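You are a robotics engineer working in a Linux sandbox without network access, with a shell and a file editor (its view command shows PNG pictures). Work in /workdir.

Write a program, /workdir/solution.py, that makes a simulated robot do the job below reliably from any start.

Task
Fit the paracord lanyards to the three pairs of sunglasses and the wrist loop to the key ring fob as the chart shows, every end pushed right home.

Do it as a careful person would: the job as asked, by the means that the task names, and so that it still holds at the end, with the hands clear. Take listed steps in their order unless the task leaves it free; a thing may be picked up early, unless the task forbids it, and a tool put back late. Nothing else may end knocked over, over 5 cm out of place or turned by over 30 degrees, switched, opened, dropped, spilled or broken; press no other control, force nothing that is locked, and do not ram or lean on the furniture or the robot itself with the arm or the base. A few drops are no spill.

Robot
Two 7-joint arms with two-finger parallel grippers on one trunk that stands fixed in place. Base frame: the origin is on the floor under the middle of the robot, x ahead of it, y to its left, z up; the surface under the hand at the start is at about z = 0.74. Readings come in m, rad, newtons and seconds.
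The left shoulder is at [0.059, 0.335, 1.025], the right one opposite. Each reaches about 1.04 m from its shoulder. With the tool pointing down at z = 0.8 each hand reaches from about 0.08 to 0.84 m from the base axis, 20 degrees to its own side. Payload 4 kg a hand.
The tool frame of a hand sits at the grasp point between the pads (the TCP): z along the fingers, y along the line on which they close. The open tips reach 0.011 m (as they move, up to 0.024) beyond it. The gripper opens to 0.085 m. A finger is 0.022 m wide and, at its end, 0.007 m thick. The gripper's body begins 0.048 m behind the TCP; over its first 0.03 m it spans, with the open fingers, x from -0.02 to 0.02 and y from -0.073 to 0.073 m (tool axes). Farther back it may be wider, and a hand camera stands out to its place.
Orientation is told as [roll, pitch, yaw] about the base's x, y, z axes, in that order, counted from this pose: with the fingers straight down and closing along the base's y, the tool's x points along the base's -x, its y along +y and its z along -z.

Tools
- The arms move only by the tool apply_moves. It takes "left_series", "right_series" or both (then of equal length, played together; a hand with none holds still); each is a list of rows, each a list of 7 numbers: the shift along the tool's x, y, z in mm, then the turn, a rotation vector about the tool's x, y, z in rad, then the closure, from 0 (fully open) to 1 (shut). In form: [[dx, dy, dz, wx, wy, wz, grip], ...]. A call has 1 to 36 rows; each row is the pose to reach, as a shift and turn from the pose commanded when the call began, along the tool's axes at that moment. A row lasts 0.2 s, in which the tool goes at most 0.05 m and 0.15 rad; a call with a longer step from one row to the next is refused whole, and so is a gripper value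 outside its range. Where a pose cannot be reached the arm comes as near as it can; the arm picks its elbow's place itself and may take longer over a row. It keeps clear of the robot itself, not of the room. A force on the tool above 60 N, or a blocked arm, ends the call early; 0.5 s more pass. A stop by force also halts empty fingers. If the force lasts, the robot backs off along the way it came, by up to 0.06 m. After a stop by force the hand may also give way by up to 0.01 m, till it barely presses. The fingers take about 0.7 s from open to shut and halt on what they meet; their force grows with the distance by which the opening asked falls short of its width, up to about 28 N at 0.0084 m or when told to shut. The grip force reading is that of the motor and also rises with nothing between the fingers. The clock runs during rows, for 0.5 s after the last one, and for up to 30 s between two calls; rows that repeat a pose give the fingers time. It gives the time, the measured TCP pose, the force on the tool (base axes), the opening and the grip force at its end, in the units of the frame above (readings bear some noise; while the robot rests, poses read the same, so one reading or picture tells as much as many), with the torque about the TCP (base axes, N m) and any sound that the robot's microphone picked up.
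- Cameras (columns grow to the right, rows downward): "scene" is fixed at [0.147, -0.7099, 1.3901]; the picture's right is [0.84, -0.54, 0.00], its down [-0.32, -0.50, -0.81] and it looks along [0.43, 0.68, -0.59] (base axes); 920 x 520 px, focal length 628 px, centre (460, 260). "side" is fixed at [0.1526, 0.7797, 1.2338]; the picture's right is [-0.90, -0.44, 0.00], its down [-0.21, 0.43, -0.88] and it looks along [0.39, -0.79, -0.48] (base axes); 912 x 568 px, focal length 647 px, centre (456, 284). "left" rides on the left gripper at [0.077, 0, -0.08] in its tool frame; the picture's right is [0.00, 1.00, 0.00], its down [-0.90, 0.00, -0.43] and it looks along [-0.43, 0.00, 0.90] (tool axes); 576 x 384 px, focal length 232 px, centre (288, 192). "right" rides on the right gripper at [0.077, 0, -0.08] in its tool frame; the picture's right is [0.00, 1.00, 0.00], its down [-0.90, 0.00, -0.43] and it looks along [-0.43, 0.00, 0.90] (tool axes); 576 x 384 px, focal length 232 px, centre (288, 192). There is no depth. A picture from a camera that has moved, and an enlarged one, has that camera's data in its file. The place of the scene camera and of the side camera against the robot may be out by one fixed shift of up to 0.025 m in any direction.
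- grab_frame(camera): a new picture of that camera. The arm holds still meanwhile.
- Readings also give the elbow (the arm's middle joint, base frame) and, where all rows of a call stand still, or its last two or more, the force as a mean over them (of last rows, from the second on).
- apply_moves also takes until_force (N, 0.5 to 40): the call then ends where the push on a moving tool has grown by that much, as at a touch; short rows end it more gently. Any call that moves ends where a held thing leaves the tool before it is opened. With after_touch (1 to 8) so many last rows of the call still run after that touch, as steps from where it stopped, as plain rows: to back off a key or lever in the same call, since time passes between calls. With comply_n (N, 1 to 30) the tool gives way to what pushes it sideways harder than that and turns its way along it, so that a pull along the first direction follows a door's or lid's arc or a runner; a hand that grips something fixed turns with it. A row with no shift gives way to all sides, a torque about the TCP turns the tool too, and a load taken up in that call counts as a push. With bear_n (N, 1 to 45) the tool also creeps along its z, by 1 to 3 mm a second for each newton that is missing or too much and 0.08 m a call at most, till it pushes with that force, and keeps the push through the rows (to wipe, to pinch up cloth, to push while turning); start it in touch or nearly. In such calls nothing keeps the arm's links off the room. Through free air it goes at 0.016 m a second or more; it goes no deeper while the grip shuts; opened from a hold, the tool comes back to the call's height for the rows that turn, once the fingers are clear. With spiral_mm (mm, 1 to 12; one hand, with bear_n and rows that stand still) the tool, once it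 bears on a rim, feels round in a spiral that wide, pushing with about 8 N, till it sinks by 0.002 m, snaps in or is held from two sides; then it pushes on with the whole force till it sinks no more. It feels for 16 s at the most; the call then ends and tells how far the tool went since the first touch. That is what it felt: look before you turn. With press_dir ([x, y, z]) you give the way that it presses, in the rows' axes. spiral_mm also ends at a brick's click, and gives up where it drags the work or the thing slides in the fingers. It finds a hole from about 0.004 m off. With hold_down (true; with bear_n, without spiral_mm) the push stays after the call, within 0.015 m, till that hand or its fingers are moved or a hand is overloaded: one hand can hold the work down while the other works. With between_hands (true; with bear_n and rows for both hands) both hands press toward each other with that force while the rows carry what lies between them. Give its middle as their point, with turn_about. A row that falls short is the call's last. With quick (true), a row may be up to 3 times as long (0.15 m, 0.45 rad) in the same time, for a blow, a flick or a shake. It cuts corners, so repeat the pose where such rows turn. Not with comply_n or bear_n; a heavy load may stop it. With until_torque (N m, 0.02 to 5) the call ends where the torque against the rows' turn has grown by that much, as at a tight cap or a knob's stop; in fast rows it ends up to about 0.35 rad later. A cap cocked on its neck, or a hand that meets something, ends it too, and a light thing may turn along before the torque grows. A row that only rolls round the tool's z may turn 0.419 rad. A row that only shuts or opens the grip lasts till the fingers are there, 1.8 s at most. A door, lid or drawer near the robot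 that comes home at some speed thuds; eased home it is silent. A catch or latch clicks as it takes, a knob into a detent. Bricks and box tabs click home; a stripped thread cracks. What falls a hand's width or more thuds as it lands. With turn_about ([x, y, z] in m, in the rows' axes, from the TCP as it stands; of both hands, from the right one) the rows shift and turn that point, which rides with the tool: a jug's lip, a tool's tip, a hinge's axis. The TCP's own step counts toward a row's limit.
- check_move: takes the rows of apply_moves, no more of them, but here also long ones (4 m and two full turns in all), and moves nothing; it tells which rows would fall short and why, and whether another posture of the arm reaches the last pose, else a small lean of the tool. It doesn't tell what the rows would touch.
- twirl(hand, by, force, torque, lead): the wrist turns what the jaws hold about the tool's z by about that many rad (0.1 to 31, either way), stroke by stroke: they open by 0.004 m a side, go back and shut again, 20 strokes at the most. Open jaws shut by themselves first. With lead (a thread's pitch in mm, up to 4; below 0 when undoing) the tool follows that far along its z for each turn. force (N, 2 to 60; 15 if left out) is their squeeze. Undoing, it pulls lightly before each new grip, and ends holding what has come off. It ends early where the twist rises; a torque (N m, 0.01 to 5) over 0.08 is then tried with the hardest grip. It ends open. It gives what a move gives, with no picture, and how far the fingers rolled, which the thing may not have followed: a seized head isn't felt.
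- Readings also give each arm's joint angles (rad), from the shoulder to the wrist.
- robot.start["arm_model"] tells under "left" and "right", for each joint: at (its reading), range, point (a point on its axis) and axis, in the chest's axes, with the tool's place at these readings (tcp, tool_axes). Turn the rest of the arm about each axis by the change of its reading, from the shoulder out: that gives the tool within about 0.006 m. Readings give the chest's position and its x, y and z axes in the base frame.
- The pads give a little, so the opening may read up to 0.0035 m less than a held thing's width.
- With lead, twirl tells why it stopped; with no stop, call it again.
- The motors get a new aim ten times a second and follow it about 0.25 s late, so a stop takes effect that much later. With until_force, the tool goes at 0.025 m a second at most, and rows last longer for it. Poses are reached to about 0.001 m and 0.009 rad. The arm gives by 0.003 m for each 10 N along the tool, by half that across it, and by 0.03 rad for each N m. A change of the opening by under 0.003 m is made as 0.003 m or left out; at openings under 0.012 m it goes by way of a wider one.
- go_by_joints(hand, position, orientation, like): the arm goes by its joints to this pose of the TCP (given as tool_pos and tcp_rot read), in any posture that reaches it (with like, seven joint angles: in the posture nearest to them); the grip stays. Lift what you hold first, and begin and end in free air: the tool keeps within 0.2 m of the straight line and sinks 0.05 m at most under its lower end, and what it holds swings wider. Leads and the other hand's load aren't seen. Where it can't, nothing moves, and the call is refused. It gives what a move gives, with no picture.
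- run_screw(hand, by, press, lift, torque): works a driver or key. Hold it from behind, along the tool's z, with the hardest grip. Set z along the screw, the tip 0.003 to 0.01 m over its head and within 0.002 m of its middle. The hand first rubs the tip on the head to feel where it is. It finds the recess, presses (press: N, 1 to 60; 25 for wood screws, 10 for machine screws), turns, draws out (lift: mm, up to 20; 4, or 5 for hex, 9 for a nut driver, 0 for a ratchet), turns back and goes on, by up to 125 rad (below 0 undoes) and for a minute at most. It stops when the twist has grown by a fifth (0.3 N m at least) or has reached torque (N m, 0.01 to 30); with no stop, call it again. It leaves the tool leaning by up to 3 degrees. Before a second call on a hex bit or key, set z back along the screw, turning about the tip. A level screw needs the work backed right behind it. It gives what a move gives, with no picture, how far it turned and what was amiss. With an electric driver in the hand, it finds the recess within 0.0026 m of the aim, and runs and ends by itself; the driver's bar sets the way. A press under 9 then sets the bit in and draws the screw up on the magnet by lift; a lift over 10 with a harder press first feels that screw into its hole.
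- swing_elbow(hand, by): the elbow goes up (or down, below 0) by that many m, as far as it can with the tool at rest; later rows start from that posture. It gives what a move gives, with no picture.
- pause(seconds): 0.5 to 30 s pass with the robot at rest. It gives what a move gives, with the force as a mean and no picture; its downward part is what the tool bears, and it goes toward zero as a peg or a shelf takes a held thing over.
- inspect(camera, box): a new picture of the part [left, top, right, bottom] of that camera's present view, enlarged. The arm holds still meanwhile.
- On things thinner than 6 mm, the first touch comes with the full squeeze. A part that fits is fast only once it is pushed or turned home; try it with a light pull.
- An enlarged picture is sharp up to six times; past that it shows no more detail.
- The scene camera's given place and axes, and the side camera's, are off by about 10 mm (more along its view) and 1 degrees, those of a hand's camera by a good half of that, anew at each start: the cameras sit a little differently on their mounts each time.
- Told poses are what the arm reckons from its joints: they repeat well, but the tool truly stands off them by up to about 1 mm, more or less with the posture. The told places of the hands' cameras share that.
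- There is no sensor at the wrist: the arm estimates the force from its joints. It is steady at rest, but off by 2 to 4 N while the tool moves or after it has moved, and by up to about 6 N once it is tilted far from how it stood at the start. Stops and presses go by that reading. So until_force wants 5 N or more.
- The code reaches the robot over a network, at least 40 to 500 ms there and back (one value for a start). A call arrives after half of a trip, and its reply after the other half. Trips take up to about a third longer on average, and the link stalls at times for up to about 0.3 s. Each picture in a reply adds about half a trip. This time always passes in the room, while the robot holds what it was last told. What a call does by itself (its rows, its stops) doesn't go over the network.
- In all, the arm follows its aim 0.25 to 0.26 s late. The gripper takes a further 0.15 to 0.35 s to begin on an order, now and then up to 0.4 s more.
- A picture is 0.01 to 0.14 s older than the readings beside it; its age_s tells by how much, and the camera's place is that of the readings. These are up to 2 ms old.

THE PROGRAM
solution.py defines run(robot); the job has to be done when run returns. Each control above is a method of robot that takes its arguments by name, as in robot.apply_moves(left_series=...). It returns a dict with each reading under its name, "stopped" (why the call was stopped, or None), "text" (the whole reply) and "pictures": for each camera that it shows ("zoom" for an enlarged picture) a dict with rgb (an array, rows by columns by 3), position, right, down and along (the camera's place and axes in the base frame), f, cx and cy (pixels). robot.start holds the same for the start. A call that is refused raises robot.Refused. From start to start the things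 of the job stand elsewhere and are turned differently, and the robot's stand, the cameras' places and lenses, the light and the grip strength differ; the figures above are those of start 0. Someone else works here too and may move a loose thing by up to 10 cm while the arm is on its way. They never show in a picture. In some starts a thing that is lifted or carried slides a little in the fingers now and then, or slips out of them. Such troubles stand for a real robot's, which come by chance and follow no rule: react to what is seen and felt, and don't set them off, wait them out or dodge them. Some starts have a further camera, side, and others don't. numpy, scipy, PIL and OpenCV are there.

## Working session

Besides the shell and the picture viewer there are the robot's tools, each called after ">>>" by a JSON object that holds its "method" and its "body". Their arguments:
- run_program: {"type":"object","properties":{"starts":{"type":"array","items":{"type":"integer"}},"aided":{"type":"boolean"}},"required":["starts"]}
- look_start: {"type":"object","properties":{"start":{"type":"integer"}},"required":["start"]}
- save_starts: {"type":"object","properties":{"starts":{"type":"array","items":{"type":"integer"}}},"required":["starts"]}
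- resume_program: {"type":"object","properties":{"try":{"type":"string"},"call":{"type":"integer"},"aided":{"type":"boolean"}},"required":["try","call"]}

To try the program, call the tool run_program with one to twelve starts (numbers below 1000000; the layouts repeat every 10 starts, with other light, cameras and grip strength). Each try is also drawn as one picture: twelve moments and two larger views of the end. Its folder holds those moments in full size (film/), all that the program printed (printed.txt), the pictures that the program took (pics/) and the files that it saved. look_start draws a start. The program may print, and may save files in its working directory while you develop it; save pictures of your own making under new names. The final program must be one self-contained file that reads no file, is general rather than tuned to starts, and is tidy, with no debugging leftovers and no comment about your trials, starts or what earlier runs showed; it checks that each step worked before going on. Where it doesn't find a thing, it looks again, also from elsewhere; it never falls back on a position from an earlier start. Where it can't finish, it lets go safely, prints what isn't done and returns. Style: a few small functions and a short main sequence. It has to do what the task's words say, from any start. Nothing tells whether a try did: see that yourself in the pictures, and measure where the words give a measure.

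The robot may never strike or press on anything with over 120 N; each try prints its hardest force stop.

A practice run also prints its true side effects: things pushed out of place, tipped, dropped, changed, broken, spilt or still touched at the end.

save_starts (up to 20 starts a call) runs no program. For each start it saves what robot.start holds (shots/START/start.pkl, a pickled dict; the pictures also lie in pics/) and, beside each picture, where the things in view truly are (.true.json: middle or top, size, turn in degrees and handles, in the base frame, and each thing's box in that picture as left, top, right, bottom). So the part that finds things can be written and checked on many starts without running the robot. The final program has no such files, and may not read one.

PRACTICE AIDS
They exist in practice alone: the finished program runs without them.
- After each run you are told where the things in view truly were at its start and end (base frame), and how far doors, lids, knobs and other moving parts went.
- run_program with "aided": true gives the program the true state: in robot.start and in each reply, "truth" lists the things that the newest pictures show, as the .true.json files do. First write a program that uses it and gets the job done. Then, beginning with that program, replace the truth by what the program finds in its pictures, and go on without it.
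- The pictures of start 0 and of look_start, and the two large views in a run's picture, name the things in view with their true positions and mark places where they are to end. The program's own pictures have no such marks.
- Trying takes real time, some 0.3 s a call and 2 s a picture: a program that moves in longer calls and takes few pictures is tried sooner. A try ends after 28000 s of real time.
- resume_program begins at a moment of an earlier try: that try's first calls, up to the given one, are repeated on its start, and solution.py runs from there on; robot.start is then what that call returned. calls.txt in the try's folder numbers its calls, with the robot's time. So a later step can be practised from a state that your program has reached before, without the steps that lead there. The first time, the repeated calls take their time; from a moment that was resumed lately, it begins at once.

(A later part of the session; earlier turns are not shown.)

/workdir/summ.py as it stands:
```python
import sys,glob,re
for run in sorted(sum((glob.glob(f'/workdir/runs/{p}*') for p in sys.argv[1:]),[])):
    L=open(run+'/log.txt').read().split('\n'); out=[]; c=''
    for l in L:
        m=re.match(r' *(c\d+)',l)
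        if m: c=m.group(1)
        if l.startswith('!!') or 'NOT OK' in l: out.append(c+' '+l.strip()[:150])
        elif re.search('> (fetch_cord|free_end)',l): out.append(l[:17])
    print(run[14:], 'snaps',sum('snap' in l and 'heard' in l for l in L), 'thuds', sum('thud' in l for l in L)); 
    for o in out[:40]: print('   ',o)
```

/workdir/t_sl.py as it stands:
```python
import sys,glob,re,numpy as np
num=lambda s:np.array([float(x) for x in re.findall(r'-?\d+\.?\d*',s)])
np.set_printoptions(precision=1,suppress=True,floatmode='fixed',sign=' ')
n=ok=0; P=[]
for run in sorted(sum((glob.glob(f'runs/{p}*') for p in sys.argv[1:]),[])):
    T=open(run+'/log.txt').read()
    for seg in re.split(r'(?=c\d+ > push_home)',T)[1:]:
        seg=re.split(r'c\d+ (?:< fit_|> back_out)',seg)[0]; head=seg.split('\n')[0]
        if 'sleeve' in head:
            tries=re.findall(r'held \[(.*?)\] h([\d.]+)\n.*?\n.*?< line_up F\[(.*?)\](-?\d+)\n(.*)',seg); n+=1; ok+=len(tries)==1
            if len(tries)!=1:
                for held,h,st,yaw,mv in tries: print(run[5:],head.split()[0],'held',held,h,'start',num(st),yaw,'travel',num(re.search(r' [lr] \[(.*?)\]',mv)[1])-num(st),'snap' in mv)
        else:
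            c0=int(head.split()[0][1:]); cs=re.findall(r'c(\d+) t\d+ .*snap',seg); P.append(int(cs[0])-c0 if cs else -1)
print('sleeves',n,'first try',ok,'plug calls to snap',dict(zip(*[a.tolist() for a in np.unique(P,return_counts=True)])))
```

>>> {"method": "run_program", "body": {"starts": [129,104,101,103]}}

```text
start 129: the program ran to its end; ended at 933 s after 475 calls; force stops 0; side effects: none; picture: runs/038_start129/film.png
truly, at the start (base frame, m): orange lanyard cord middle [0.603, 0.33, 0.743]; orange cord sleeve middle [0.753, 0.319, 0.746], turned -93.0 degrees; orange cord plug middle [0.454, 0.336, 0.746], turned -93.0 degrees; orange lanyard cord middle [0.624, 0.291, 0.743]; orange cord plug middle [0.475, 0.305, 0.746], turned -96.0 degrees; orange cord sleeve middle [0.773, 0.274, 0.746], turned -96.0 degrees; blue lanyard cord middle [0.667, 0.238, 0.744]; blue cord sleeve middle [0.807, 0.213, 0.746], turned -95.0 degrees; blue cord plug middle [0.531, 0.246, 0.746], turned -89.0 degrees; blue lanyard cord middle [0.61, 0.224, 0.743]; blue cord plug middle [0.462, 0.214, 0.746], turned -87.0 degrees; blue cord sleeve middle [0.759, 0.232, 0.746], turned -85.0 degrees; green lanyard cord middle [0.61, -0.382, 0.747]; green cord sleeve middle [0.697, -0.375, 0.746], turned -82.0 degrees; green cord plug middle [0.505, -0.363, 0.746], turned -94.0 degrees; green lanyard cord middle [0.543, -0.359, 0.743]
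truly, at the end (base frame, m): orange lanyard cord middle [0.445, 0.147, 0.752]; orange cord sleeve middle [0.517, 0.168, 0.78], turned 61.0 degrees; orange cord plug middle [0.521, 0.123, 0.76], turned 91.0 degrees; orange lanyard cord middle [0.453, 0.083, 0.751]; orange cord plug middle [0.521, 0.098, 0.76], turned 91.0 degrees; orange cord sleeve middle [0.513, 0.057, 0.78], turned 100.0 degrees; blue lanyard cord middle [0.444, 0.0, 0.752]; blue cord sleeve middle [0.516, 0.019, 0.78], turned -66.0 degrees; blue cord plug middle [0.521, -0.025, 0.76], turned 92.0 degrees; blue lanyard cord middle [0.455, -0.063, 0.751]; blue cord plug middle [0.521, -0.05, 0.76], turned 92.0 degrees; blue cord sleeve middle [0.515, -0.093, 0.78], turned -92.0 degrees; green lanyard cord middle [0.445, -0.222, 0.753]; green cord sleeve middle [0.517, -0.242, 0.78], turned -89.0 degrees; green cord plug middle [0.521, -0.196, 0.76], turned 88.0 degrees; green lanyard cord middle [0.456, -0.16, 0.751]
right hand: the thing slipped out of the fingers
All ends are home.

start 104: the program ran to its end; ended at 1151 s after 618 calls; force stops 0; side effects: none; picture: runs/038_start104/film.png
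truly, at the start (base frame, m): orange lanyard cord middle [0.493, 0.44, 0.744]; orange cord sleeve middle [0.606, 0.458, 0.746], turned 156.0 degrees; orange cord plug middle [0.403, 0.444, 0.746], turned 163.0 degrees; orange lanyard cord middle [0.439, 0.433, 0.744]; orange cord plug middle [0.393, 0.414, 0.746], turned 3.0 degrees; orange cord sleeve middle [0.454, 0.326, 0.746], turned -145.0 degrees; blue lanyard cord middle [0.593, 0.395, 0.743]; blue cord sleeve middle [0.722, 0.448, 0.746], turned -74.0 degrees; blue cord plug middle [0.458, 0.352, 0.746], turned -65.0 degrees; blue lanyard cord middle [0.527, 0.294, 0.743]; blue cord plug middle [0.378, 0.292, 0.746], turned -90.0 degrees; blue cord sleeve middle [0.678, 0.293, 0.746], turned -90.0 degrees; green lanyard cord middle [0.45, -0.228, 0.743]; green cord sleeve middle [0.598, -0.257, 0.746], turned -101.0 degrees; green cord plug middle [0.304, -0.199, 0.746], turned -101.0 degrees; green lanyard cord middle [0.523, -0.299, 0.743]
truly, at the end (base frame, m): orange lanyard cord middle [0.345, 0.246, 0.755]; orange cord sleeve middle [0.418, 0.269, 0.78], turned 88.0 degrees; orange cord plug middle [0.421, 0.224, 0.76], turned 76.0 degrees; orange lanyard cord middle [0.348, 0.184, 0.753]; orange cord plug middle [0.421, 0.199, 0.76], turned -90.0 degrees; orange cord sleeve middle [0.413, 0.157, 0.78], turned 87.0 degrees; blue lanyard cord middle [0.348, 0.03, 0.751]; blue cord sleeve middle [0.411, 0.011, 0.78], turned -118.0 degrees; blue cord plug middle [0.421, 0.051, 0.76], turned 90.0 degrees; blue lanyard cord middle [0.355, 0.104, 0.751]; blue cord plug middle [0.421, 0.076, 0.76], turned 90.0 degrees; blue cord sleeve middle [0.419, 0.123, 0.779], turned -98.0 degrees; green lanyard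 cord middle [0.353, -0.03, 0.756]; green cord sleeve middle [0.413, -0.03, 0.78], turned 92.0 degrees; green cord plug middle [0.421, -0.073, 0.76], turned 89.0 degrees; green lanyard cord middle [0.352, -0.097, 0.753]
left hand: the thing slipped out of the fingers
left hand: the thing slipped out of the fingers
left hand: the thing slipped out of the fingers
left hand: the thing slipped out of the fingers
right hand: the thing slipped out of the fingers
All ends are home.

start 101: the program ran to its end; ended at 949 s after 537 calls; force stops 0; side effects: none; picture: runs/038_start101/film.png
truly, at the start (base frame, m): orange lanyard cord middle [0.554, 0.288, 0.743]; orange cord sleeve middle [0.705, 0.282, 0.746], turned -91.0 degrees; orange cord plug middle [0.405, 0.29, 0.746], turned -91.0 degrees; orange lanyard cord middle [0.659, 0.164, 0.744]; orange cord plug middle [0.52, 0.182, 0.746], turned -103.0 degrees; orange cord sleeve middle [0.795, 0.132, 0.746], turned -96.0 degrees; blue lanyard cord middle [0.554, 0.239, 0.743]; blue cord sleeve middle [0.704, 0.25, 0.746], turned -86.0 degrees; blue cord plug middle [0.405, 0.231, 0.746], turned -86.0 degrees; blue lanyard cord middle [0.641, 0.154, 0.743]; blue cord plug middle [0.493, 0.147, 0.746], turned -88.0 degrees; blue cord sleeve middle [0.791, 0.16, 0.746], turned -87.0 degrees; green lanyard cord middle [0.701, -0.418, 0.746]; green cord sleeve middle [0.799, -0.378, 0.746], turned -91.0 degrees; green cord plug middle [0.707, -0.406, 0.747], turned 25.0 degrees; green lanyard cord middle [0.551, -0.406, 0.743]
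truly, at the end (base frame, m): orange lanyard cord middle [0.446, 0.097, 0.753]; orange cord sleeve middle [0.517, 0.118, 0.78], turned -73.0 degrees; orange cord plug middle [0.521, 0.073, 0.76], turned 90.0 degrees; orange lanyard cord middle [0.447, 0.036, 0.752]; orange cord plug middle [0.521, 0.048, 0.76], turned -90.0 degrees; orange cord sleeve middle [0.513, 0.006, 0.78], turned -93.0 degrees; blue lanyard cord middle [0.447, -0.106, 0.751]; blue cord sleeve middle [0.512, -0.14, 0.78], turned -94.0 degrees; blue cord plug middle [0.521, -0.1, 0.76], turned 91.0 degrees; blue lanyard cord middle [0.453, -0.048, 0.751]; blue cord plug middle [0.521, -0.075, 0.76], turned -88.0 degrees; blue cord sleeve middle [0.518, -0.028, 0.779], turned -92.0 degrees; green lanyard cord middle [0.446, -0.264, 0.753]; green cord sleeve middle [0.517, -0.292, 0.78], turned -88.0 degrees; green cord plug middle [0.521, -0.246, 0.76], turned -91.0 degrees; green lanyard cord middle [0.459, -0.218, 0.751]
left hand: the thing slipped out of the fingers
right hand: the thing slipped out of the fingers
right hand: the thing slipped out of the fingers
All ends are home.

start 103: the program ran to its end; ended at 879 s after 462 calls; force stops 0; side effects: none; picture: runs/038_start103/film.png
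truly, at the start (base frame, m): orange lanyard cord middle [0.601, 0.336, 0.743]; orange cord sleeve middle [0.749, 0.344, 0.746], turned -95.0 degrees; orange cord plug middle [0.453, 0.329, 0.746], turned -86.0 degrees; orange lanyard cord middle [0.502, 0.382, 0.743]; orange cord plug middle [0.353, 0.384, 0.746], turned -91.0 degrees; orange cord sleeve middle [0.652, 0.379, 0.746], turned -90.0 degrees; blue lanyard cord middle [0.536, 0.358, 0.744]; blue cord sleeve middle [0.658, 0.403, 0.749], turned 4.0 degrees; blue cord plug middle [0.389, 0.349, 0.746], turned -78.0 degrees; blue lanyard cord middle [0.538, 0.291, 0.743]; blue cord plug middle [0.389, 0.292, 0.746], turned -90.0 degrees; blue cord sleeve middle [0.688, 0.289, 0.746], turned -90.0 degrees; green lanyard cord middle [0.515, -0.248, 0.743]; green cord sleeve middle [0.665, -0.257, 0.746], turned -94.0 degrees; green cord plug middle [0.366, -0.237, 0.746], turned -94.0 degrees; green lanyard cord middle [0.641, -0.292, 0.743]
truly, at the end (base frame, m): orange lanyard cord middle [0.396, 0.246, 0.751]; orange cord sleeve middle [0.467, 0.268, 0.78], turned 77.0 degrees; orange cord plug middle [0.471, 0.223, 0.76], turned 91.0 degrees; orange lanyard cord middle [0.394, 0.173, 0.753]; orange cord plug middle [0.471, 0.198, 0.76], turned -62.0 degrees; orange cord sleeve middle [0.463, 0.157, 0.78], turned -93.0 degrees; blue lanyard cord middle [0.396, 0.101, 0.752]; blue cord sleeve middle [0.467, 0.12, 0.78], turned 44.0 degrees; blue cord plug middle [0.471, 0.075, 0.76], turned 90.0 degrees; blue lanyard cord middle [0.403, 0.038, 0.751]; blue cord plug middle [0.471, 0.05, 0.76], turned 90.0 degrees; blue cord sleeve middle [0.463, 0.009, 0.78], turned 115.0 degrees; green lanyard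 cord middle [0.401, -0.058, 0.751]; green cord sleeve middle [0.463, -0.031, 0.78], turned 89.0 degrees; green cord plug middle [0.471, -0.073, 0.76], turned 89.0 degrees; green lanyard cord middle [0.395, -0.121, 0.752]
All ends are home.
```

```bash
cd /workdir; sed -i 's/out\[:14\]/out[:40]/; s/out.append(l\[:60\])/out.append(l[:17])/' summ.py; python3 summ.py 038 | grep -v "slipped out" | cut -c1-100 | sed 's/^ *//' | tr '\n' ';' | sed 's/;038/\n038/g'; python3 t_sl.py 038
```

```text
038_start101 snaps 14 thuds 2;c89 > fetch_cord ;c186 !! DROP at [ -2.  265.7 290.4] move;c441 !! DROP at [  -6.6 -419.7  137.7] move;c465 !! DROP at [  56.2 -454.2  330. ] move;c528 !! All ends are home.
038_start103 snaps 14 thuds 0;c418 > free_end (;c453 !! All ends are home.
038_start104 snaps 14 thuds 2;c45 !! DROP at [-57.   36.3 259.7] move;c118 > fetch_cord;c127 !! DROP at [-98.5 165.7  51.4] move;c151 !! DROP at [-88.5 133.8 167.3] move;c235 !! DROP at [-57.  140.4 259.7] move;c439 > free_end (;c481 > fetch_cord;c490 !! DROP at [ -75. -290.  313.] move;c609 !! All ends are home.
038_start129 snaps 14 thuds 0;c402 !! DROP at [   9.2 -377.1   79. ] move;c466 !! All ends are home.;038_start101 c135 held -2.5 -0.2 19.6 start [-36.5  50.5  59.6] 0 travel [25.1  0.9 -1.0] False
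038_start101 c135 held -2.5 -0.3 19.6 start [-25.9  64.2  60.8] -5 travel [20.5 -2.1 -1.9] True
038_start104 c183 held  1.  -0.5 20.2 start [-38.3  52.7  60.2] 0 travel [24.9 -0.1 -0.3] False
038_start104 c183 held  1.1 -0.5 20.2 start [-29.6  65.7  61.4] -5 travel [21.4 -2.6 -1.7] True
sleeves 24 first try 22 plug calls to snap {7: 31, 8: 1}
```

```bash
cd /workdir && cat build.sh && ./build.sh final && wc -l solution.py src/*.py && cat src/a_core.py
```

```text
#!/bin/bash
cd /workdir
cat src/[a-y]_*.py > solution.py
[ "$1" = final ] || cat src/z_debug.py >> solution.py
python3 -c "import ast;ast.parse(open('solution.py').read())" && wc -l solution.py
1103 solution.py
  1103 solution.py
   155 src/a_core.py
    47 src/b_cal.py
   158 src/c_ends.py
    44 src/d_targets.py
   133 src/e_hand.py
    69 src/f_setup.py
   497 src/g_work.py
    91 src/z_debug.py
  2297 total
"""Fit the lanyards to three pairs of sunglasses and the wrist loop to the key ring fob."""
from contextlib import suppress
from dataclasses import dataclass

import cv2
import numpy as np
from scipy.ndimage import median_filter
from scipy.optimize import least_squares
from scipy.spatial.transform import Rotation

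UP = np.array([0.0, 0.0, 1.0])
TABLE_Z = 0.74
# The rack's frame: origin on the table under the middle of the blue block's face,
# x the way the ends are pushed on, y to the left.
NEST_Y = {"orange": 0.148, "blue": 0.0, "green": -0.148, "yellow": -0.254}
BLOCK = (0.022, 0.042, 0.016)
BOARD_Z, HOLE_Z, TIP_Z = 0.012, 0.020, 0.040
HOLE_Y, TIP_Y, TIP_X = 0.0125, 0.056, -0.009
BOARD_X, BOARD_Y = (-0.004, 0.17), {1: 0.22, -1: -0.286}
CAMERA = np.array([0.077, 0.0, -0.08])
FINGER = 0.0237
OPEN = 0.018
CLEAR_Z = 0.11
CORD = {"orange": 0.272, "blue": 0.272, "green": 0.272, "yellow": 0.25}
LEANS = (0.0, -0.1, -0.2, -0.3, -0.4, -0.5)
HOLD = {"plug": 0.0045, "sleeve": 0.013}
GAP = 0.006
POSTURE = [-0.2, 0.7, -0.7, 1.6, 0.5, 1.1, 2.4]
REAR = {"plug": -0.0212, "sleeve": -0.0155}
# Hue and its spread in degrees, and the least saturation.
CORD_HUES = {"orange": (13, 9, 0.48), "yellow": (48, 11, 0.52), "green": (109, 30, 0.33), "blue": (224, 20, 0.38)}
BLOCK_HUES = {"orange": (12, 13, 0.33), "yellow": (54, 16, 0.44), "green": (110, 36, 0.22), "blue": (224, 24, 0.26)}
WOOD_HUE = (33, 19, 0.27)


class Trouble(Exception):
    """A step did not work."""


def wrap(angle):
    return (angle + np.pi) % (2 * np.pi) - np.pi


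def heading(yaw):
    return np.array([np.cos(yaw), np.sin(yaw), 0.0])


@dataclass
class Frame:
    """A level frame: a place, and a turn about the vertical."""
    origin: np.ndarray
    yaw: float

    def at(self, x, y=0.0, z=0.0):
        x, y, z = (np.asarray(v, float)[..., None] for v in (x, y, z))
        return self.origin + x * heading(self.yaw) + y * heading(self.yaw + np.pi / 2) + z * UP

    def local(self, points):
        return (points - self.origin) @ np.column_stack([heading(self.yaw), heading(self.yaw + np.pi / 2), UP])

    def shifted(self, x, y=0.0, z=0.0, turn=0.0):
        return Frame(self.at(x, y, z), self.yaw + turn)


# ---------------------------------------------------------------- pictures

class View:
    """A picture and its camera, corrected by the error of the camera's mount."""

    def __init__(self, picture, mount):
        told = np.column_stack([picture["right"], picture["down"], picture["along"]])
        self.picture = picture
        self.rgb = picture["rgb"]
        self.position = picture["position"] + told @ mount[:3]
        self.axes = told @ Rotation.from_rotvec(mount[3:]).as_matrix()
        self.f = picture["f"]
        self.centre = np.array([picture["cx"], picture["cy"]]) - 0.5

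    def project(self, points):
        seen = (points - self.position) @ self.axes
        return self.centre + self.f * seen[..., :2] / np.maximum(seen[..., 2:], 1e-6)

    def rays(self, pixels):
        slopes = (np.asarray(pixels, float) - self.centre) / self.f
        rays = np.concatenate([slopes, np.ones_like(slopes[..., :1])], -1) @ self.axes.T
        return rays / np.linalg.norm(rays, axis=-1, keepdims=True)

    def on_level(self, pixels, z):
        rays = self.rays(pixels)
        return self.position + rays * (z - self.position[2]) / rays[..., 2:]

    def sample(self, points):
        """The colours at a grid of points, and which of them the picture shows above the fingers."""
        pixels = self.project(points).astype(np.float32)
        height, width = self.rgb.shape[:2]
        lowest = min(height - 1, self.centre[1] + 0.13 * self.f)
        shown = ((pixels >= 0) & (pixels <= [width - 1, lowest])).all(-1)
        colours = cv2.remap(self.rgb.astype(np.float32), pixels, None, cv2.INTER_LINEAR,
                            borderMode=cv2.BORDER_REPLICATE)
        return colours, shown


def grid(frame, x_span, y_span, pitch):
    """Points in the frame's plane; rows run along its x and columns along its y."""
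    xs = np.arange(x_span[0], x_span[1] + pitch / 2, pitch)
    ys = np.arange(y_span[0], y_span[1] + pitch / 2, pitch)
    return frame.at(xs[:, None], ys[None, :])


def colour_cast(rgb):
    """The camera's colour for grey, taken from the mat: the brightest pale thing that is not overexposed."""
    pixels = rgb[:220:2, ::2].reshape(-1, 3).astype(np.float32) + 1
    pale = pixels[(pixels.min(1) > 0.62 * pixels.max(1)) & (pixels.max(1) < 253)]
    if not len(pale):
        return np.ones(3, np.float32)
    mat = pale[pale[:, 1] >= 0.8 * np.percentile(pale[:, 1], 95)]
    return np.median(mat / mat.mean(1, keepdims=True), 0)


def ramp(values, low, high):
    return np.clip((values - low) / (high - low), 0, 1)


def hsv(image):
    return cv2.cvtColor(image / np.float32(255), cv2.COLOR_RGB2HSV)


def tint(image, middle, spread, least):
    """How much each pixel of a white-balanced image has this hue and saturation, from 0 to 1."""
    hue, saturation, value = cv2.split(hsv(image))
    off = np.abs((hue - middle + 180) % 360 - 180)
    return ramp(off, 1.2 * spread, 0.7 * spread) * ramp(saturation, least - 0.1, least + 0.1) * ramp(value, 0.08, 0.18)


def peak(scores):
    return np.unravel_index(np.argmax(scores), scores.shape)


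def spot_rack(view):
    """The rack's frame, from the row of coloured blocks on its wooden board, or None."""
    pitch, best, rack, cast = 0.002, 0.45, None, colour_cast(view.rgb)
    for yaw in np.radians(np.arange(-12, 12.1, 1.0)):
        points = grid(Frame(UP * (TABLE_Z + BOARD_Z + BLOCK[2]), yaw), (0.25, 0.85), (-0.45, 0.45), pitch)
        image = view.sample(points)[0] / cast
        blocks = []
        for colour in ("orange", "blue", "green"):
            shade = tint(image, *BLOCK_HUES[colour])
            block = cv2.blur(shade, (21, 11)) - cv2.blur(shade, (41, 21))
            blocks.append(np.roll(block, -round(NEST_Y[colour] / pitch), 1) / 0.75)
        board = np.roll(cv2.blur(tint(image, *WOOD_HUE), (201, 25)), -25, 0)
        score = (np.mean(blocks, 0) + np.min(blocks, 0)) / 2 * ramp(board, 0.1, 0.3)
        if score.max() > best:
            best = score.max()
            rack = Frame(points[peak(score)], yaw).shifted(-BLOCK[0] / 2, 0, -BOARD_Z - BLOCK[2])
    return rack
```

```bash
cd /workdir && cat src/b_cal.py src/c_ends.py
```

```text
# ---------------------------------------------------------------- calibration

def features(view, frame):
    """Upright SIFT features of the view's top-down picture: their pixels, rough places and descriptions."""
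    pitch, half = 0.0007, 0.2
    colours, shown = view.sample(grid(frame, (-half, half), (-half, half), pitch))
    grey = cv2.createCLAHE(2.0, (6, 6)).apply(cv2.cvtColor(colours, cv2.COLOR_RGB2GRAY).astype(np.uint8))
    sift = cv2.SIFT_create(1500, contrastThreshold=0.015, enable_precise_upscale=True)
    found = sift.detect(grey, cv2.erode(shown.astype(np.uint8), np.ones((15, 15), np.uint8)))
    upright = {key.pt: cv2.KeyPoint(*key.pt, key.size, 0, key.response, key.octave) for key in found}
    keys, descriptions = sift.compute(grey, list(upright.values()))
    if len(keys) < 10:
        raise Trouble("the camera shows too little to calibrate it")
    spots = np.array([key.pt for key in keys]) * pitch - half
    places = frame.at(spots[:, 1], spots[:, 0])
    return view.project(places), places, descriptions


def matches(one, other):
    """The pixels of the features that two views share."""
    near = np.linalg.norm(one[1][:, None] - other[1][None], axis=2) < 0.04
    pairs = cv2.BFMatcher().knnMatch(one[2], other[2], k=2, mask=near.astype(np.uint8))
    good = [pair[0] for pair in pairs if len(pair) == 2 and pair[0].distance < 0.7 * pair[1].distance]
    return one[0][[m.queryIdx for m in good]], other[0][[m.trainIdx for m in good]]


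def solve_mount(pictures, frame):
    """The error of the camera's mount that makes the rays to shared features meet."""
    found = [features(View(picture, np.zeros(6)), frame) for picture in pictures]
    shared = [(i, j, *matches(found[i], found[j])) for i in range(len(found)) for j in range(i)]

    def misses(mount):
        views, gaps = [View(picture, mount) for picture in pictures], []
        for i, j, pixels_i, pixels_j in shared:
            rays_i, rays_j = views[i].rays(pixels_i), views[j].rays(pixels_j)
            base = views[j].position - views[i].position
            spread = np.hypot(*(np.linalg.norm(np.cross(rays, base), axis=1) for rays in (rays_i, rays_j)))
            gaps.append(views[i].f * np.cross(rays_i, rays_j) @ base / spread)
        return np.concatenate(gaps)

    mount = np.zeros(6)
    for scale in (3.0, 1.0, 0.3):
        fit = least_squares(misses, mount, loss="cauchy", f_scale=scale, x_scale=0.01)
        mount = fit.x
    return mount, np.count_nonzero(np.abs(fit.fun) < 0.5)


# ---------------------------------------------------------------- finding the cords' ends

RADIUS = 0.006
# The outline of an end, from where the cord enters it: distance along it, and radius.
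OUTLINE = {"plug": [(0, 0.004), (0.0047, 0.006), (0.0212, 0.006), (0.0214, 0.0028), (0.028, 0.0028), (0.030, 0.0018)],
           "sleeve": [(0, 0.004), (0.007, 0.006), (0.033, 0.006)]}
LENGTH = {"plug": 0.030, "sleeve": 0.033}
LEAST_SCORE = {"plug": 0.76, "sleeve": 0.6}


@dataclass
class End:
    """A plug or sleeve. Its frame lies where the cord enters it, and points away from the cord."""
    frame: Frame
    colour: str
    kind: str
    score: float


class Plan:
    """A picture seen from straight above, at one height."""
    PITCH = 0.0005

    def __init__(self, view, cast, z):
        height, width = view.rgb.shape[:2]
        lowest = min(height, view.centre[1] + 0.13 * view.f)
        corners = view.on_level([(0, 0), (width, 0), (0, lowest), (width, lowest)], z)
        self.view, self.corner, far = view, corners.min(0), corners.max(0)
        self.points = grid(Frame(self.corner, 0.0), (0, far[0] - self.corner[0]), (0, far[1] - self.corner[1]), self.PITCH)
        colours, self.shown = view.sample(self.points)
        self.image = cv2.GaussianBlur(colours / cast, (0, 0), 0.6)
        self.log = np.log(self.image + 12)
        brightest, dullest = self.image.max(2), self.image.min(2)
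        pale = ramp(dullest / (brightest + 1), 0.55, 0.7)
        level = np.percentile(brightest[self.shown & (pale > 0.5)], 65) if (pale[self.shown] > 0.5).any() else 160
        # A plug may be no brighter than the mat, but its grey is always cooler.
        self.cool = 2.5 * self.log[..., 2] - 1.5 * self.log[..., 0]
        around = cv2.blur(self.cool * pale, (91, 91)) / (cv2.blur(pale, (91, 91)) + 1e-3)
        # Where the mat is overexposed, the outline alone has to tell.
        around = np.minimum(around, np.log(250))
        self.body = {"plug": pale * ramp(self.cool - around, 0.02, 0.14), "sleeve": ramp(brightest / level, 0.48, 0.34)}
        # An overexposed orange or yellow is redder than it shows.
        vivid = self.image * (1 + ramp(colours, 240, 253) * np.float32([0.25, 0, 0]))
        self.cords = {colour: cv2.morphologyEx(tint(vivid, *hue), cv2.MORPH_TOPHAT, np.ones((29, 29))) * self.shown
                      for colour, hue in CORD_HUES.items()}
        self.any_cord = np.max(list(self.cords.values()), 0)
        sleeves = cv2.morphologyEx(self.body["sleeve"], cv2.MORPH_TOPHAT, np.ones((45, 45))) * self.shown
        self.clutter = np.maximum(self.any_cord, sleeves)

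    def read(self, layer, points):
        """The layer's values at these points of the base frame; zero outside."""
        cells = ((points - self.corner)[..., 1::-1] / self.PITCH).astype(np.float32)
        flat = cells.reshape(-1, cells.shape[-2], 2)
        values = np.concatenate([cv2.remap(layer.astype(np.float32, copy=False), flat[k:k + 30000], None, cv2.INTER_LINEAR)
                                 for k in range(0, len(flat), 30000)])
        return values.reshape(cells.shape[:-1] + layer.shape[2:])


def placed(origins, yaws, shape):
    """The points of a flat shape, laid down at each of these origins with its yaw."""
    cos, sin = np.cos(yaws)[:, None], np.sin(yaws)[:, None]
    x, y = np.asarray(shape, float).T
    return origins[:, None] + np.stack([cos * x - sin * y, sin * x + cos * y, 0 * cos * x], -1)


def patch(xs, ys):
    return [(x, y) for x in xs for y in ys]


def cord_stops(plan, colour):
    """Frames where a cord of this colour stops short."""
    cord = plan.cords[colour]
    solid = (cord > 0.5).astype(np.uint8)
    rim = plan.points[(solid > cv2.erode(solid, np.ones((2, 2), np.uint8)))][::2]
    if not len(rim):
        return []
    yaws = np.tile(np.radians(np.arange(0, 360, 15)), len(rim))
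    origins = np.repeat(rim, 24, 0)
    behind = plan.read(cord, placed(origins, yaws, patch(-0.001 * np.arange(1, 10, 2), [-0.001, 0.001]))).mean(1)
    ahead = plan.read(cord, placed(origins, yaws, patch([0.002, 0.005, 0.009], [-0.003, 0, 0.003]))).mean(1)
    scores, stops = behind - 2.5 * ahead, []
    while scores.max() > 0.55 and len(stops) < 25:
        best = scores.argmax()
        stops.append(Frame(origins[best], yaws[best]))
        same = (np.linalg.norm(origins - origins[best], axis=1) < 0.007) & (np.abs(wrap(yaws - yaws[best])) < 1.0)
        scores[same] = 0
    return stops


def outline_score(plan, origins, yaws, colour, kind):
    """How well an end of this kind, at each of these poses, explains the picture."""
    sight = Frame(origins.mean(0), yaws.mean()).local(plan.view.position)
    slant, widen = abs(sight[0] / sight[2]), np.hypot(1, sight[1] / sight[2])
    along = np.linspace(0.002, LENGTH[kind] - 0.002, 14)
    along = along[np.abs(along - 0.0213) > 0.001 + RADIUS * slant] if kind == "plug" else along
    radius = np.interp(along, *zip(*OUTLINE[kind])) * widen
    front = LENGTH[kind] + OUTLINE[kind][-1][1] * slant
    rim = np.vstack([np.c_[along, radius], np.c_[along, -radius], patch([front], [-0.001, -0.0003, 0.0003, 0.001])])
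    outward = 0.001 * np.array([(0, 1)] * len(along) + [(0, -1)] * len(along) + [(1, 0)] * 4)
    inner, outer = placed(origins, yaws, rim - outward), placed(origins, yaws, rim + outward)
    if kind == "plug":
        edge = np.tanh((plan.read(plan.cool, inner) - plan.read(plan.cool, outer)) / 0.1)
        edge += (0.4 - edge) * plan.read(plan.any_cord, outer)
    else:
        edge = np.tanh((plan.read(plan.log, outer) - plan.read(plan.log, inner)).max(2) / 0.6)
    inside = placed(origins, yaws, patch(np.linspace(0.002, LENGTH[kind] - 0.011, 6), [-0.0025, 0, 0.0025]))
    hidden = 0.002 * slant if sight[0] > 0 else 0.0
    cord = placed(origins, yaws, patch(-0.001 * np.array([1, 2, 4]) - hidden, [-0.0012, 0.0012]))
    whole = plan.read(plan.shown, placed(origins, yaws, rim)).min(1)
    filled = ramp(plan.read(plan.body[kind], inside).mean(1), 0.3, 0.9)
    return edge.mean(1) * filled * ramp(plan.read(plan.cords[colour], cord).mean(1), 0.1, 0.75) * whole


def best_pose(score, frame, stages):
    """Search coarse to fine round a frame. A stage gives the span and the number of steps for shift and for turn."""
    for shift, shifts, turn, turns in stages:
        offsets = np.linspace(-shift, shift, shifts)
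        x, y, spin = (v.ravel() for v in np.meshgrid(offsets, offsets, np.linspace(-turn, turn, turns)))
        origins, yaws = frame.at(x, y), frame.yaw + spin
        scores = score(origins, yaws)
        frame = Frame(origins[scores.argmax()], yaws[scores.argmax()])
        if scores.max() < 0.1:
            break
    return frame, scores.max()


def fit_end(plan, frame, colour, kind):
    stages = [(0.0036, 7, 0.6, 13), (0.001, 5, 0.2, 11), (0.0005, 5, 0.075, 11)]
    frame, score = best_pose(lambda *poses: outline_score(plan, *poses, colour, kind), frame, stages)
    return End(frame, colour, kind, score)


def distinct(ends):
    kept = []
    for end in sorted(ends, key=lambda end: -end.score):
        if all(np.linalg.norm(end.frame.at(0.012) - other.frame.at(0.012)) > 0.009 for other in kept):
            kept.append(end)
    return kept


def find_ends(plan):
    fits = [fit_end(plan, stop, colour, kind) for colour in NEST_Y for stop in cord_stops(plan, colour) for kind in OUTLINE]
    return distinct(end for end in fits if end.score > LEAST_SCORE[end.kind])


def find_entry(view, cast, guess, colour):
    """The point where the cord enters an end that lies in the shade between the fingers, or None."""
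    points = grid(guess, (-0.009, 0.009), (-0.0044, 0.0044), 0.0002)
    image = cv2.GaussianBlur(view.sample(points)[0] / cast, (0, 0), 1.2)
    pure = cv2.cvtColor(np.float32([[[CORD_HUES[colour][0], 1, 1]]]), cv2.COLOR_HSV2RGB)[0, 0]
    vivid = image @ (pure - pure.mean()) / (image.max(2) + 6)
    level = max(np.percentile(vivid, 92), 0.2)
    cord = ramp(vivid / level, 0.55, 0.75)
    last = np.argmax(np.cumsum(cord.mean(1) - 0.15))
    stub = slice(last - 10, last)
    return np.tensordot(cord[stub], points[stub]) / cord[stub].sum() if 10 <= last < len(cord) - 1 else None
```

```bash
cd /workdir && cat src/d_targets.py src/e_hand.py src/f_setup.py
```

```text
# ---------------------------------------------------------------- finding the blocks and the arms' tips

def find_block(plan, colour, yaw):
    """The frame at the top of a block's or the fob's face, from its sides and its far edge, or None."""
    solid = cv2.blur(tint(plan.image, *BLOCK_HUES[colour]) * plan.shown, (60, 36))
    middle = Frame(plan.points[peak(solid)], yaw)
    # The exposure shifts the colour, so it is taken from the most vivid part of the block itself.
    own = hsv(plan.read(plan.image, grid(middle, (-0.011, 0.011), (-0.021, 0.021), 0.001))).reshape(-1, 3)
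    hue, saturation, _ = np.median(own[own[:, 1] >= np.percentile(own[:, 1], 70)], 0)
    shade = tint(plan.image, hue, 0.62 * BLOCK_HUES[colour][1], 0.65 * saturation) * plan.shown

    def along_rim(origins, yaws, margin):
        depth, half = BLOCK[0] + margin, BLOCK[1] / 2 - 0.0003 + margin
        rim = patch(np.linspace(0.003, 0.018, 8), [-half, half]) + patch([depth], np.linspace(-0.017, 0.017, 16))
        return plan.read(shade, placed(origins, yaws, rim)).mean(1)

    def score(*poses):
        return sum(along_rim(*poses, -margin) - along_rim(*poses, margin) for margin in (0.0004, 0.0012)) / 2

    stages = [(0.009, 19, 0.7, 29), (0.001, 9, 0.05, 11), (0.0003, 7, 0.015, 7)]
    frame, best = best_pose(score, middle.shifted(-BLOCK[0] / 2), stages)
    whole = plan.read(plan.shown, frame.at(np.array([[-0.003], [BLOCK[0] + 0.003]]), np.array([[-0.024, 0.024]]))).min()
    return frame if solid.max() > 0.45 and best > 0.4 and whole > 0.99 else None


def find_tip(plan, guess):
    """The frame at the tip of a sunglasses' arm, where a narrow stripe over the board ends, or None."""
    board = median_filter(plan.log, size=(1, 45, 1))
    stripe = ramp(np.linalg.norm(plan.log - board, axis=2), 0.2, 0.5)
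    shaft, before = np.linspace(0.004, 0.016, 9), [-0.0006, -0.0012, -0.002, -0.004, -0.007]

    def score(*poses):
        def cover(xs, ys):
            return plan.read(stripe, placed(*poses, patch(xs, ys))).reshape(-1, len(xs), len(ys))

        return (cover(shaft, np.linspace(-0.002, 0.002, 5)).mean((1, 2))
                - cover(shaft, [-0.004, -0.003, 0.003, 0.004]).mean((1, 2))
                + cover([0.0006, 0.0012, 0.002, 0.003], [-0.0006, 0.0006]).mean((1, 2))
                - cover(before, np.linspace(-0.003, 0.003, 7)).max(2).mean(1)) / 2

    frame, best = best_pose(score, guess, [(0.018, 46, 0.16, 5), (0.001, 7, 0.06, 7), (0.0003, 5, 0.015, 3)])
    return frame if best > 0.75 else None


# ---------------------------------------------------------------- the hands

def tool_axes(roll, pitch, yaw):
    return Rotation.from_euler("xyz", [roll, pitch, yaw]).as_matrix() @ np.diag([-1.0, 1.0, -1.0])


class Hand:
    """One arm with its gripper and camera. A pose is x, y, z, roll, pitch and an unwrapped yaw."""

    def __init__(self, robot, side):
        self.robot, self.side = robot, side
        self.out = 1 if side == "left" else -1
        self.shoulder = np.array(robot.start["chest position"]) + [0.059, 0.335 * self.out, 0]
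        self.reply = robot.start
        self.pose = np.array([*self.read("tool_pos"), *self.read("tcp_rot")])
        self.opening, self.snapped, self.taken_at = OPEN, False, None
        self.mount = np.zeros(6)
        self.rack = None
        self.first_picture, self.first_pose = robot.start["pictures"][side], self.pose.copy()
        self.cast = np.ones(3, np.float32)
        self.fitted, self.failed = [], []

    def read(self, name):
        return np.array(self.reply[f"{self.side}_{name}"])

    @property
    def place(self):
        return self.pose[:3]

    def wrist_yaw(self, yaw):
        """The same heading, within the range that this wrist turns through."""
        return self.out * ((self.out * yaw + 0.5) % (2 * np.pi) - 0.5)

    def reaches(self, place, yaw, pitch=0.0):
        to_wrist = place - 0.31 * tool_axes(0, pitch, yaw)[:, 2] - self.shoulder
        return np.linalg.norm(to_wrist) < 0.695 and np.linalg.norm(to_wrist[:2]) > 0.245

    def failed_near(self, frame, distance):
        """Whether a grip has already failed this near a frame."""
        return any(np.linalg.norm(frame.origin - place) < distance for place in self.failed)

    def play(self, poses, **options):
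        axes = tool_axes(*self.pose[3:])
        rows = [[*(1000 * axes.T @ (pose[:3] - self.place)),
                 *Rotation.from_matrix(axes.T @ tool_axes(*pose[3:])).as_rotvec(),
                 1 - self.opening / 0.085] for pose in poses]
        try:
            self.reply = self.robot.apply_moves(**{f"{self.side}_series": np.array(rows).tolist()}, **options)
        except self.robot.Refused as refusal:
            raise Trouble(f"a move was refused: {refusal}") from None
        self.pose = np.array(poses[-1])
        self.snapped |= "snap" in self.reply["text"]
        arrived = not (self.reply["stopped"] or np.abs(self.lag()[3:]).max() > 0.08 or "out of reach" in self.reply["text"])
        if not arrived:
            self.pose -= self.lag()
        if "left the tool" in (self.reply["stopped"] or ""):
            raise Trouble("the thing slipped out of the fingers")
        return arrived

    def lag(self):
        """The commanded pose less the measured one."""
        return np.array([*(self.place - self.read("tool_pos")), *wrap(self.pose[3:] - self.read("tcp_rot"))])

    def move(self, place, yaw=None, roll=0.0, pitch=0.0, step=0.035, rest=0, **options):
        """Go in a straight line; tells whether the hand got there."""
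        goal = np.array([*place, roll, pitch, self.pose[5] if yaw is None else yaw])
        turn = np.linalg.norm(goal[3:] - self.pose[3:])
        count = int(max(1, np.ceil(np.linalg.norm(goal[:3] - self.place) / step), np.ceil(turn / 0.13)))
        poses = [*np.linspace(self.pose, goal, count + 1)[1:], *[goal] * rest]
        batch = 20 if turn > 2.5 else 36
        return all(self.play(poses[k:k + batch], **options) for k in range(0, len(poses), batch))

    def shift(self, offset, **options):
        return self.move(self.place + offset, None, *self.pose[3:5], **options)

    def grip(self, opening):
        self.opening = opening
        self.play([self.pose])

    def take(self):
        """Shut the fingers, and remember where, so that the thing can be put back."""
        self.taken_at = self.pose.copy()
        self.grip(0)

    def travel(self, place, yaw, roll=0.0, pitch=0.0):
        """Go above the things on the table, and round the chart that stands behind the rack."""
        start, goal = self.rack.local(self.place), self.rack.local(place)
        if start[2] < CLEAR_Z:
            self.shift((CLEAR_Z - start[2]) * UP)
        (near, _), (far, far_yaw) = sorted([(start, self.pose[5]), (goal, yaw)], key=lambda pair: pair[0][0])
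        if far[0] > 0.1:
            self.move(self.rack.at(min(near[0], 0.05), far[1], max(near[2], CLEAR_Z)), far_yaw)
        arrived = self.move(place, yaw, roll, pitch, rest=1)
        # A stop leaves the commanded pose unknown; in free air it is the measured one, but for a little noise.
        lag = self.lag()
        self.pose -= lag * np.where(np.abs(lag) > [0.0015] * 3 + [0.015] * 3, 1.0, 0.3)
        return arrived

    def hover(self, spot, height, back, roll=0.0, leans=LEANS):
        """Bring the camera this high over a spot and this far behind it, leaning as far as the reach needs."""
        for pitch in leans:
            place = spot.origin + tool_axes(roll, pitch, spot.yaw) @ ([back, 0, -height] - CAMERA)
            if self.reaches(place, spot.yaw, pitch):
                break
        return self.travel(place, spot.yaw, roll, pitch)

    def look(self, at=None, zoom=1.0):
        """A new picture, enlarged round a point if one is given."""
        if at is None:
            return View(self.robot.grab_frame(camera=self.side)["pictures"][self.side], self.mount)
        as_at_first = self.first_pose[:3] + tool_axes(*self.first_pose[3:]) @ tool_axes(*self.pose[3:]).T @ (at - self.place)
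        whole = View(self.first_picture, self.mount)
        full = np.array(whole.rgb.shape[1::-1])
        size = (full / zoom).round()
        corner = np.clip(whole.project(as_at_first) - size / 2, 0, full - size).round()
        box = [int(v) for v in (*corner, *(corner + size))]
        return View(self.robot.inspect(camera=self.side, box=box)["pictures"]["zoom"], self.mount)

    def study(self, spot, height=0.17, back=0.05, zoom=2.5, leans=LEANS):
        """The plan of what lies round a spot, at the spot's level."""
        self.hover(spot, height, back, leans=leans)
        return Plan(self.look(spot.origin, zoom), self.cast, spot.origin[2])

    def park(self):
        """Go to one side, high up, and take the posture from which the whole work is in reach."""
        place = np.array([0.45, 0.36 * self.out, 1.05])
        if self.rack:
            self.travel(place, 0.0)
        with suppress(self.robot.Refused):
            self.reply = self.robot.go_by_joints(hand=self.side, position=place.tolist(), orientation=[0, 0, 0], like=POSTURE)
            self.pose = np.array([*self.read("tool_pos"), *self.read("tcp_rot")])


# ---------------------------------------------------------------- getting to know the rack

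def find_rack(hands):
    """Look from high up, with either hand, till two pictures show the rack at one place."""
    found = []
    for hand in hands:
        for x, y in ((0.48, 0.05), (0.55, 0.12), (0.62, 0.05), (0.58, 0.22), (0.42, 0.18)):
            hand.move(np.array([x, y * hand.out, 1.08]), 0.0, rest=1)
            rack = spot_rack(hand.look())
            if rack and any(np.linalg.norm(rack.origin - other.origin) < 0.03 for other in found if other):
                hand.park()
                return rack
            found.append(rack)
        hand.park()
    raise Trouble("the rack is not in sight")


def calibrate(hand):
    """Find the error of the camera's mount from several views of the rack's end."""
    centre, pictures = hand.rack.shifted(0.02, BOARD_Y[hand.out] - 0.04 * hand.out), []
    for x, y, height, roll, turn in ((0, 0, 0.24, 0, 0), (-0.06, -0.07, 0.21, 0, 0), (-0.02, 0.07, 0.27, 0, 0),
                                     (0, 0, 0.25, -0.4, 0), (0, 0, 0.24, 0, 1.57), (0, 0, 0.24, 0, 3.14)):
        hand.hover(centre.shifted(x, y * hand.out, 0, turn * hand.out), height, 0.05, roll * hand.out)
        pictures.append(hand.look().picture)
    hand.cast = colour_cast(pictures[0]["rgb"])
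    hand.mount, agreeing = solve_mount(pictures, centre)
    if agreeing < 60:
        raise Trouble(f"the {hand.side} camera could not be calibrated")


def see_block(hand, colour):
    """The frame at the top of a block's face, or the fob's. Where it is not in its nest, a wider look finds it."""
    spot = nest = hand.rack.shifted(BLOCK[0] / 2, NEST_Y[colour], BOARD_Z + BLOCK[2])
    for x, y in ((0.03, 0), (-0.05, 0), (0.06, 0.05), (0, -0.05), (0, 0.05)):
        block = find_block(hand.study(spot), colour, nest.yaw)
        if block:
            return block
        rough = find_block(hand.study(nest.shifted(x, y * hand.out), 0.28, zoom=1.8), colour, nest.yaw)
        if rough:
            middle = rough.at([BLOCK[0] / 2])
            on_board = inside(hand.rack, middle, BOARD_X, (BOARD_Y[-1], BOARD_Y[1]))
            spot = Frame(middle[0], nest.yaw).shifted(0, 0, 0 if on_board else -BOARD_Z)
    raise Trouble(f"the {colour} block is not in sight")


def measure_rack(hand):
    """Set the rack's frame right: its level by touching the table, its place by two blocks."""
    spots = [hand.rack.shifted(x, y * hand.out) for y in (0.08, 0.14, 0.02) for x in (-0.08, -0.11, -0.05)]
    survey = Survey(hand, [(-0.08, 0.08 * hand.out)])
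    spot = min(spots, key=survey.crowding)
    hand.travel(spot.at(0, 0, 0.06), spot.yaw)
    if hand.shift(-0.06 * UP, step=0.002, until_force=6):
        raise Trouble("the table is not where it should be")
    hand.rack = hand.rack.shifted(0, 0, hand.rack.local(hand.place)[2] - FINGER)
    colour = "orange" if hand.out > 0 else "green"
    blue, other = see_block(hand, "blue").origin, see_block(hand, colour).origin
    across = (other - blue) * hand.out
    if abs(np.linalg.norm(across) - abs(NEST_Y[colour])) > 0.004:
        raise Trouble("the blocks do not stand as they should")
    hand.rack = Frame(other, np.arctan2(-across[0], across[1])).shifted(0, -NEST_Y[colour], -BOARD_Z - BLOCK[2])


def get_ready(hand, rack):
    hand.rack = rack
    calibrate(hand)
    measure_rack(hand)
    return True
```

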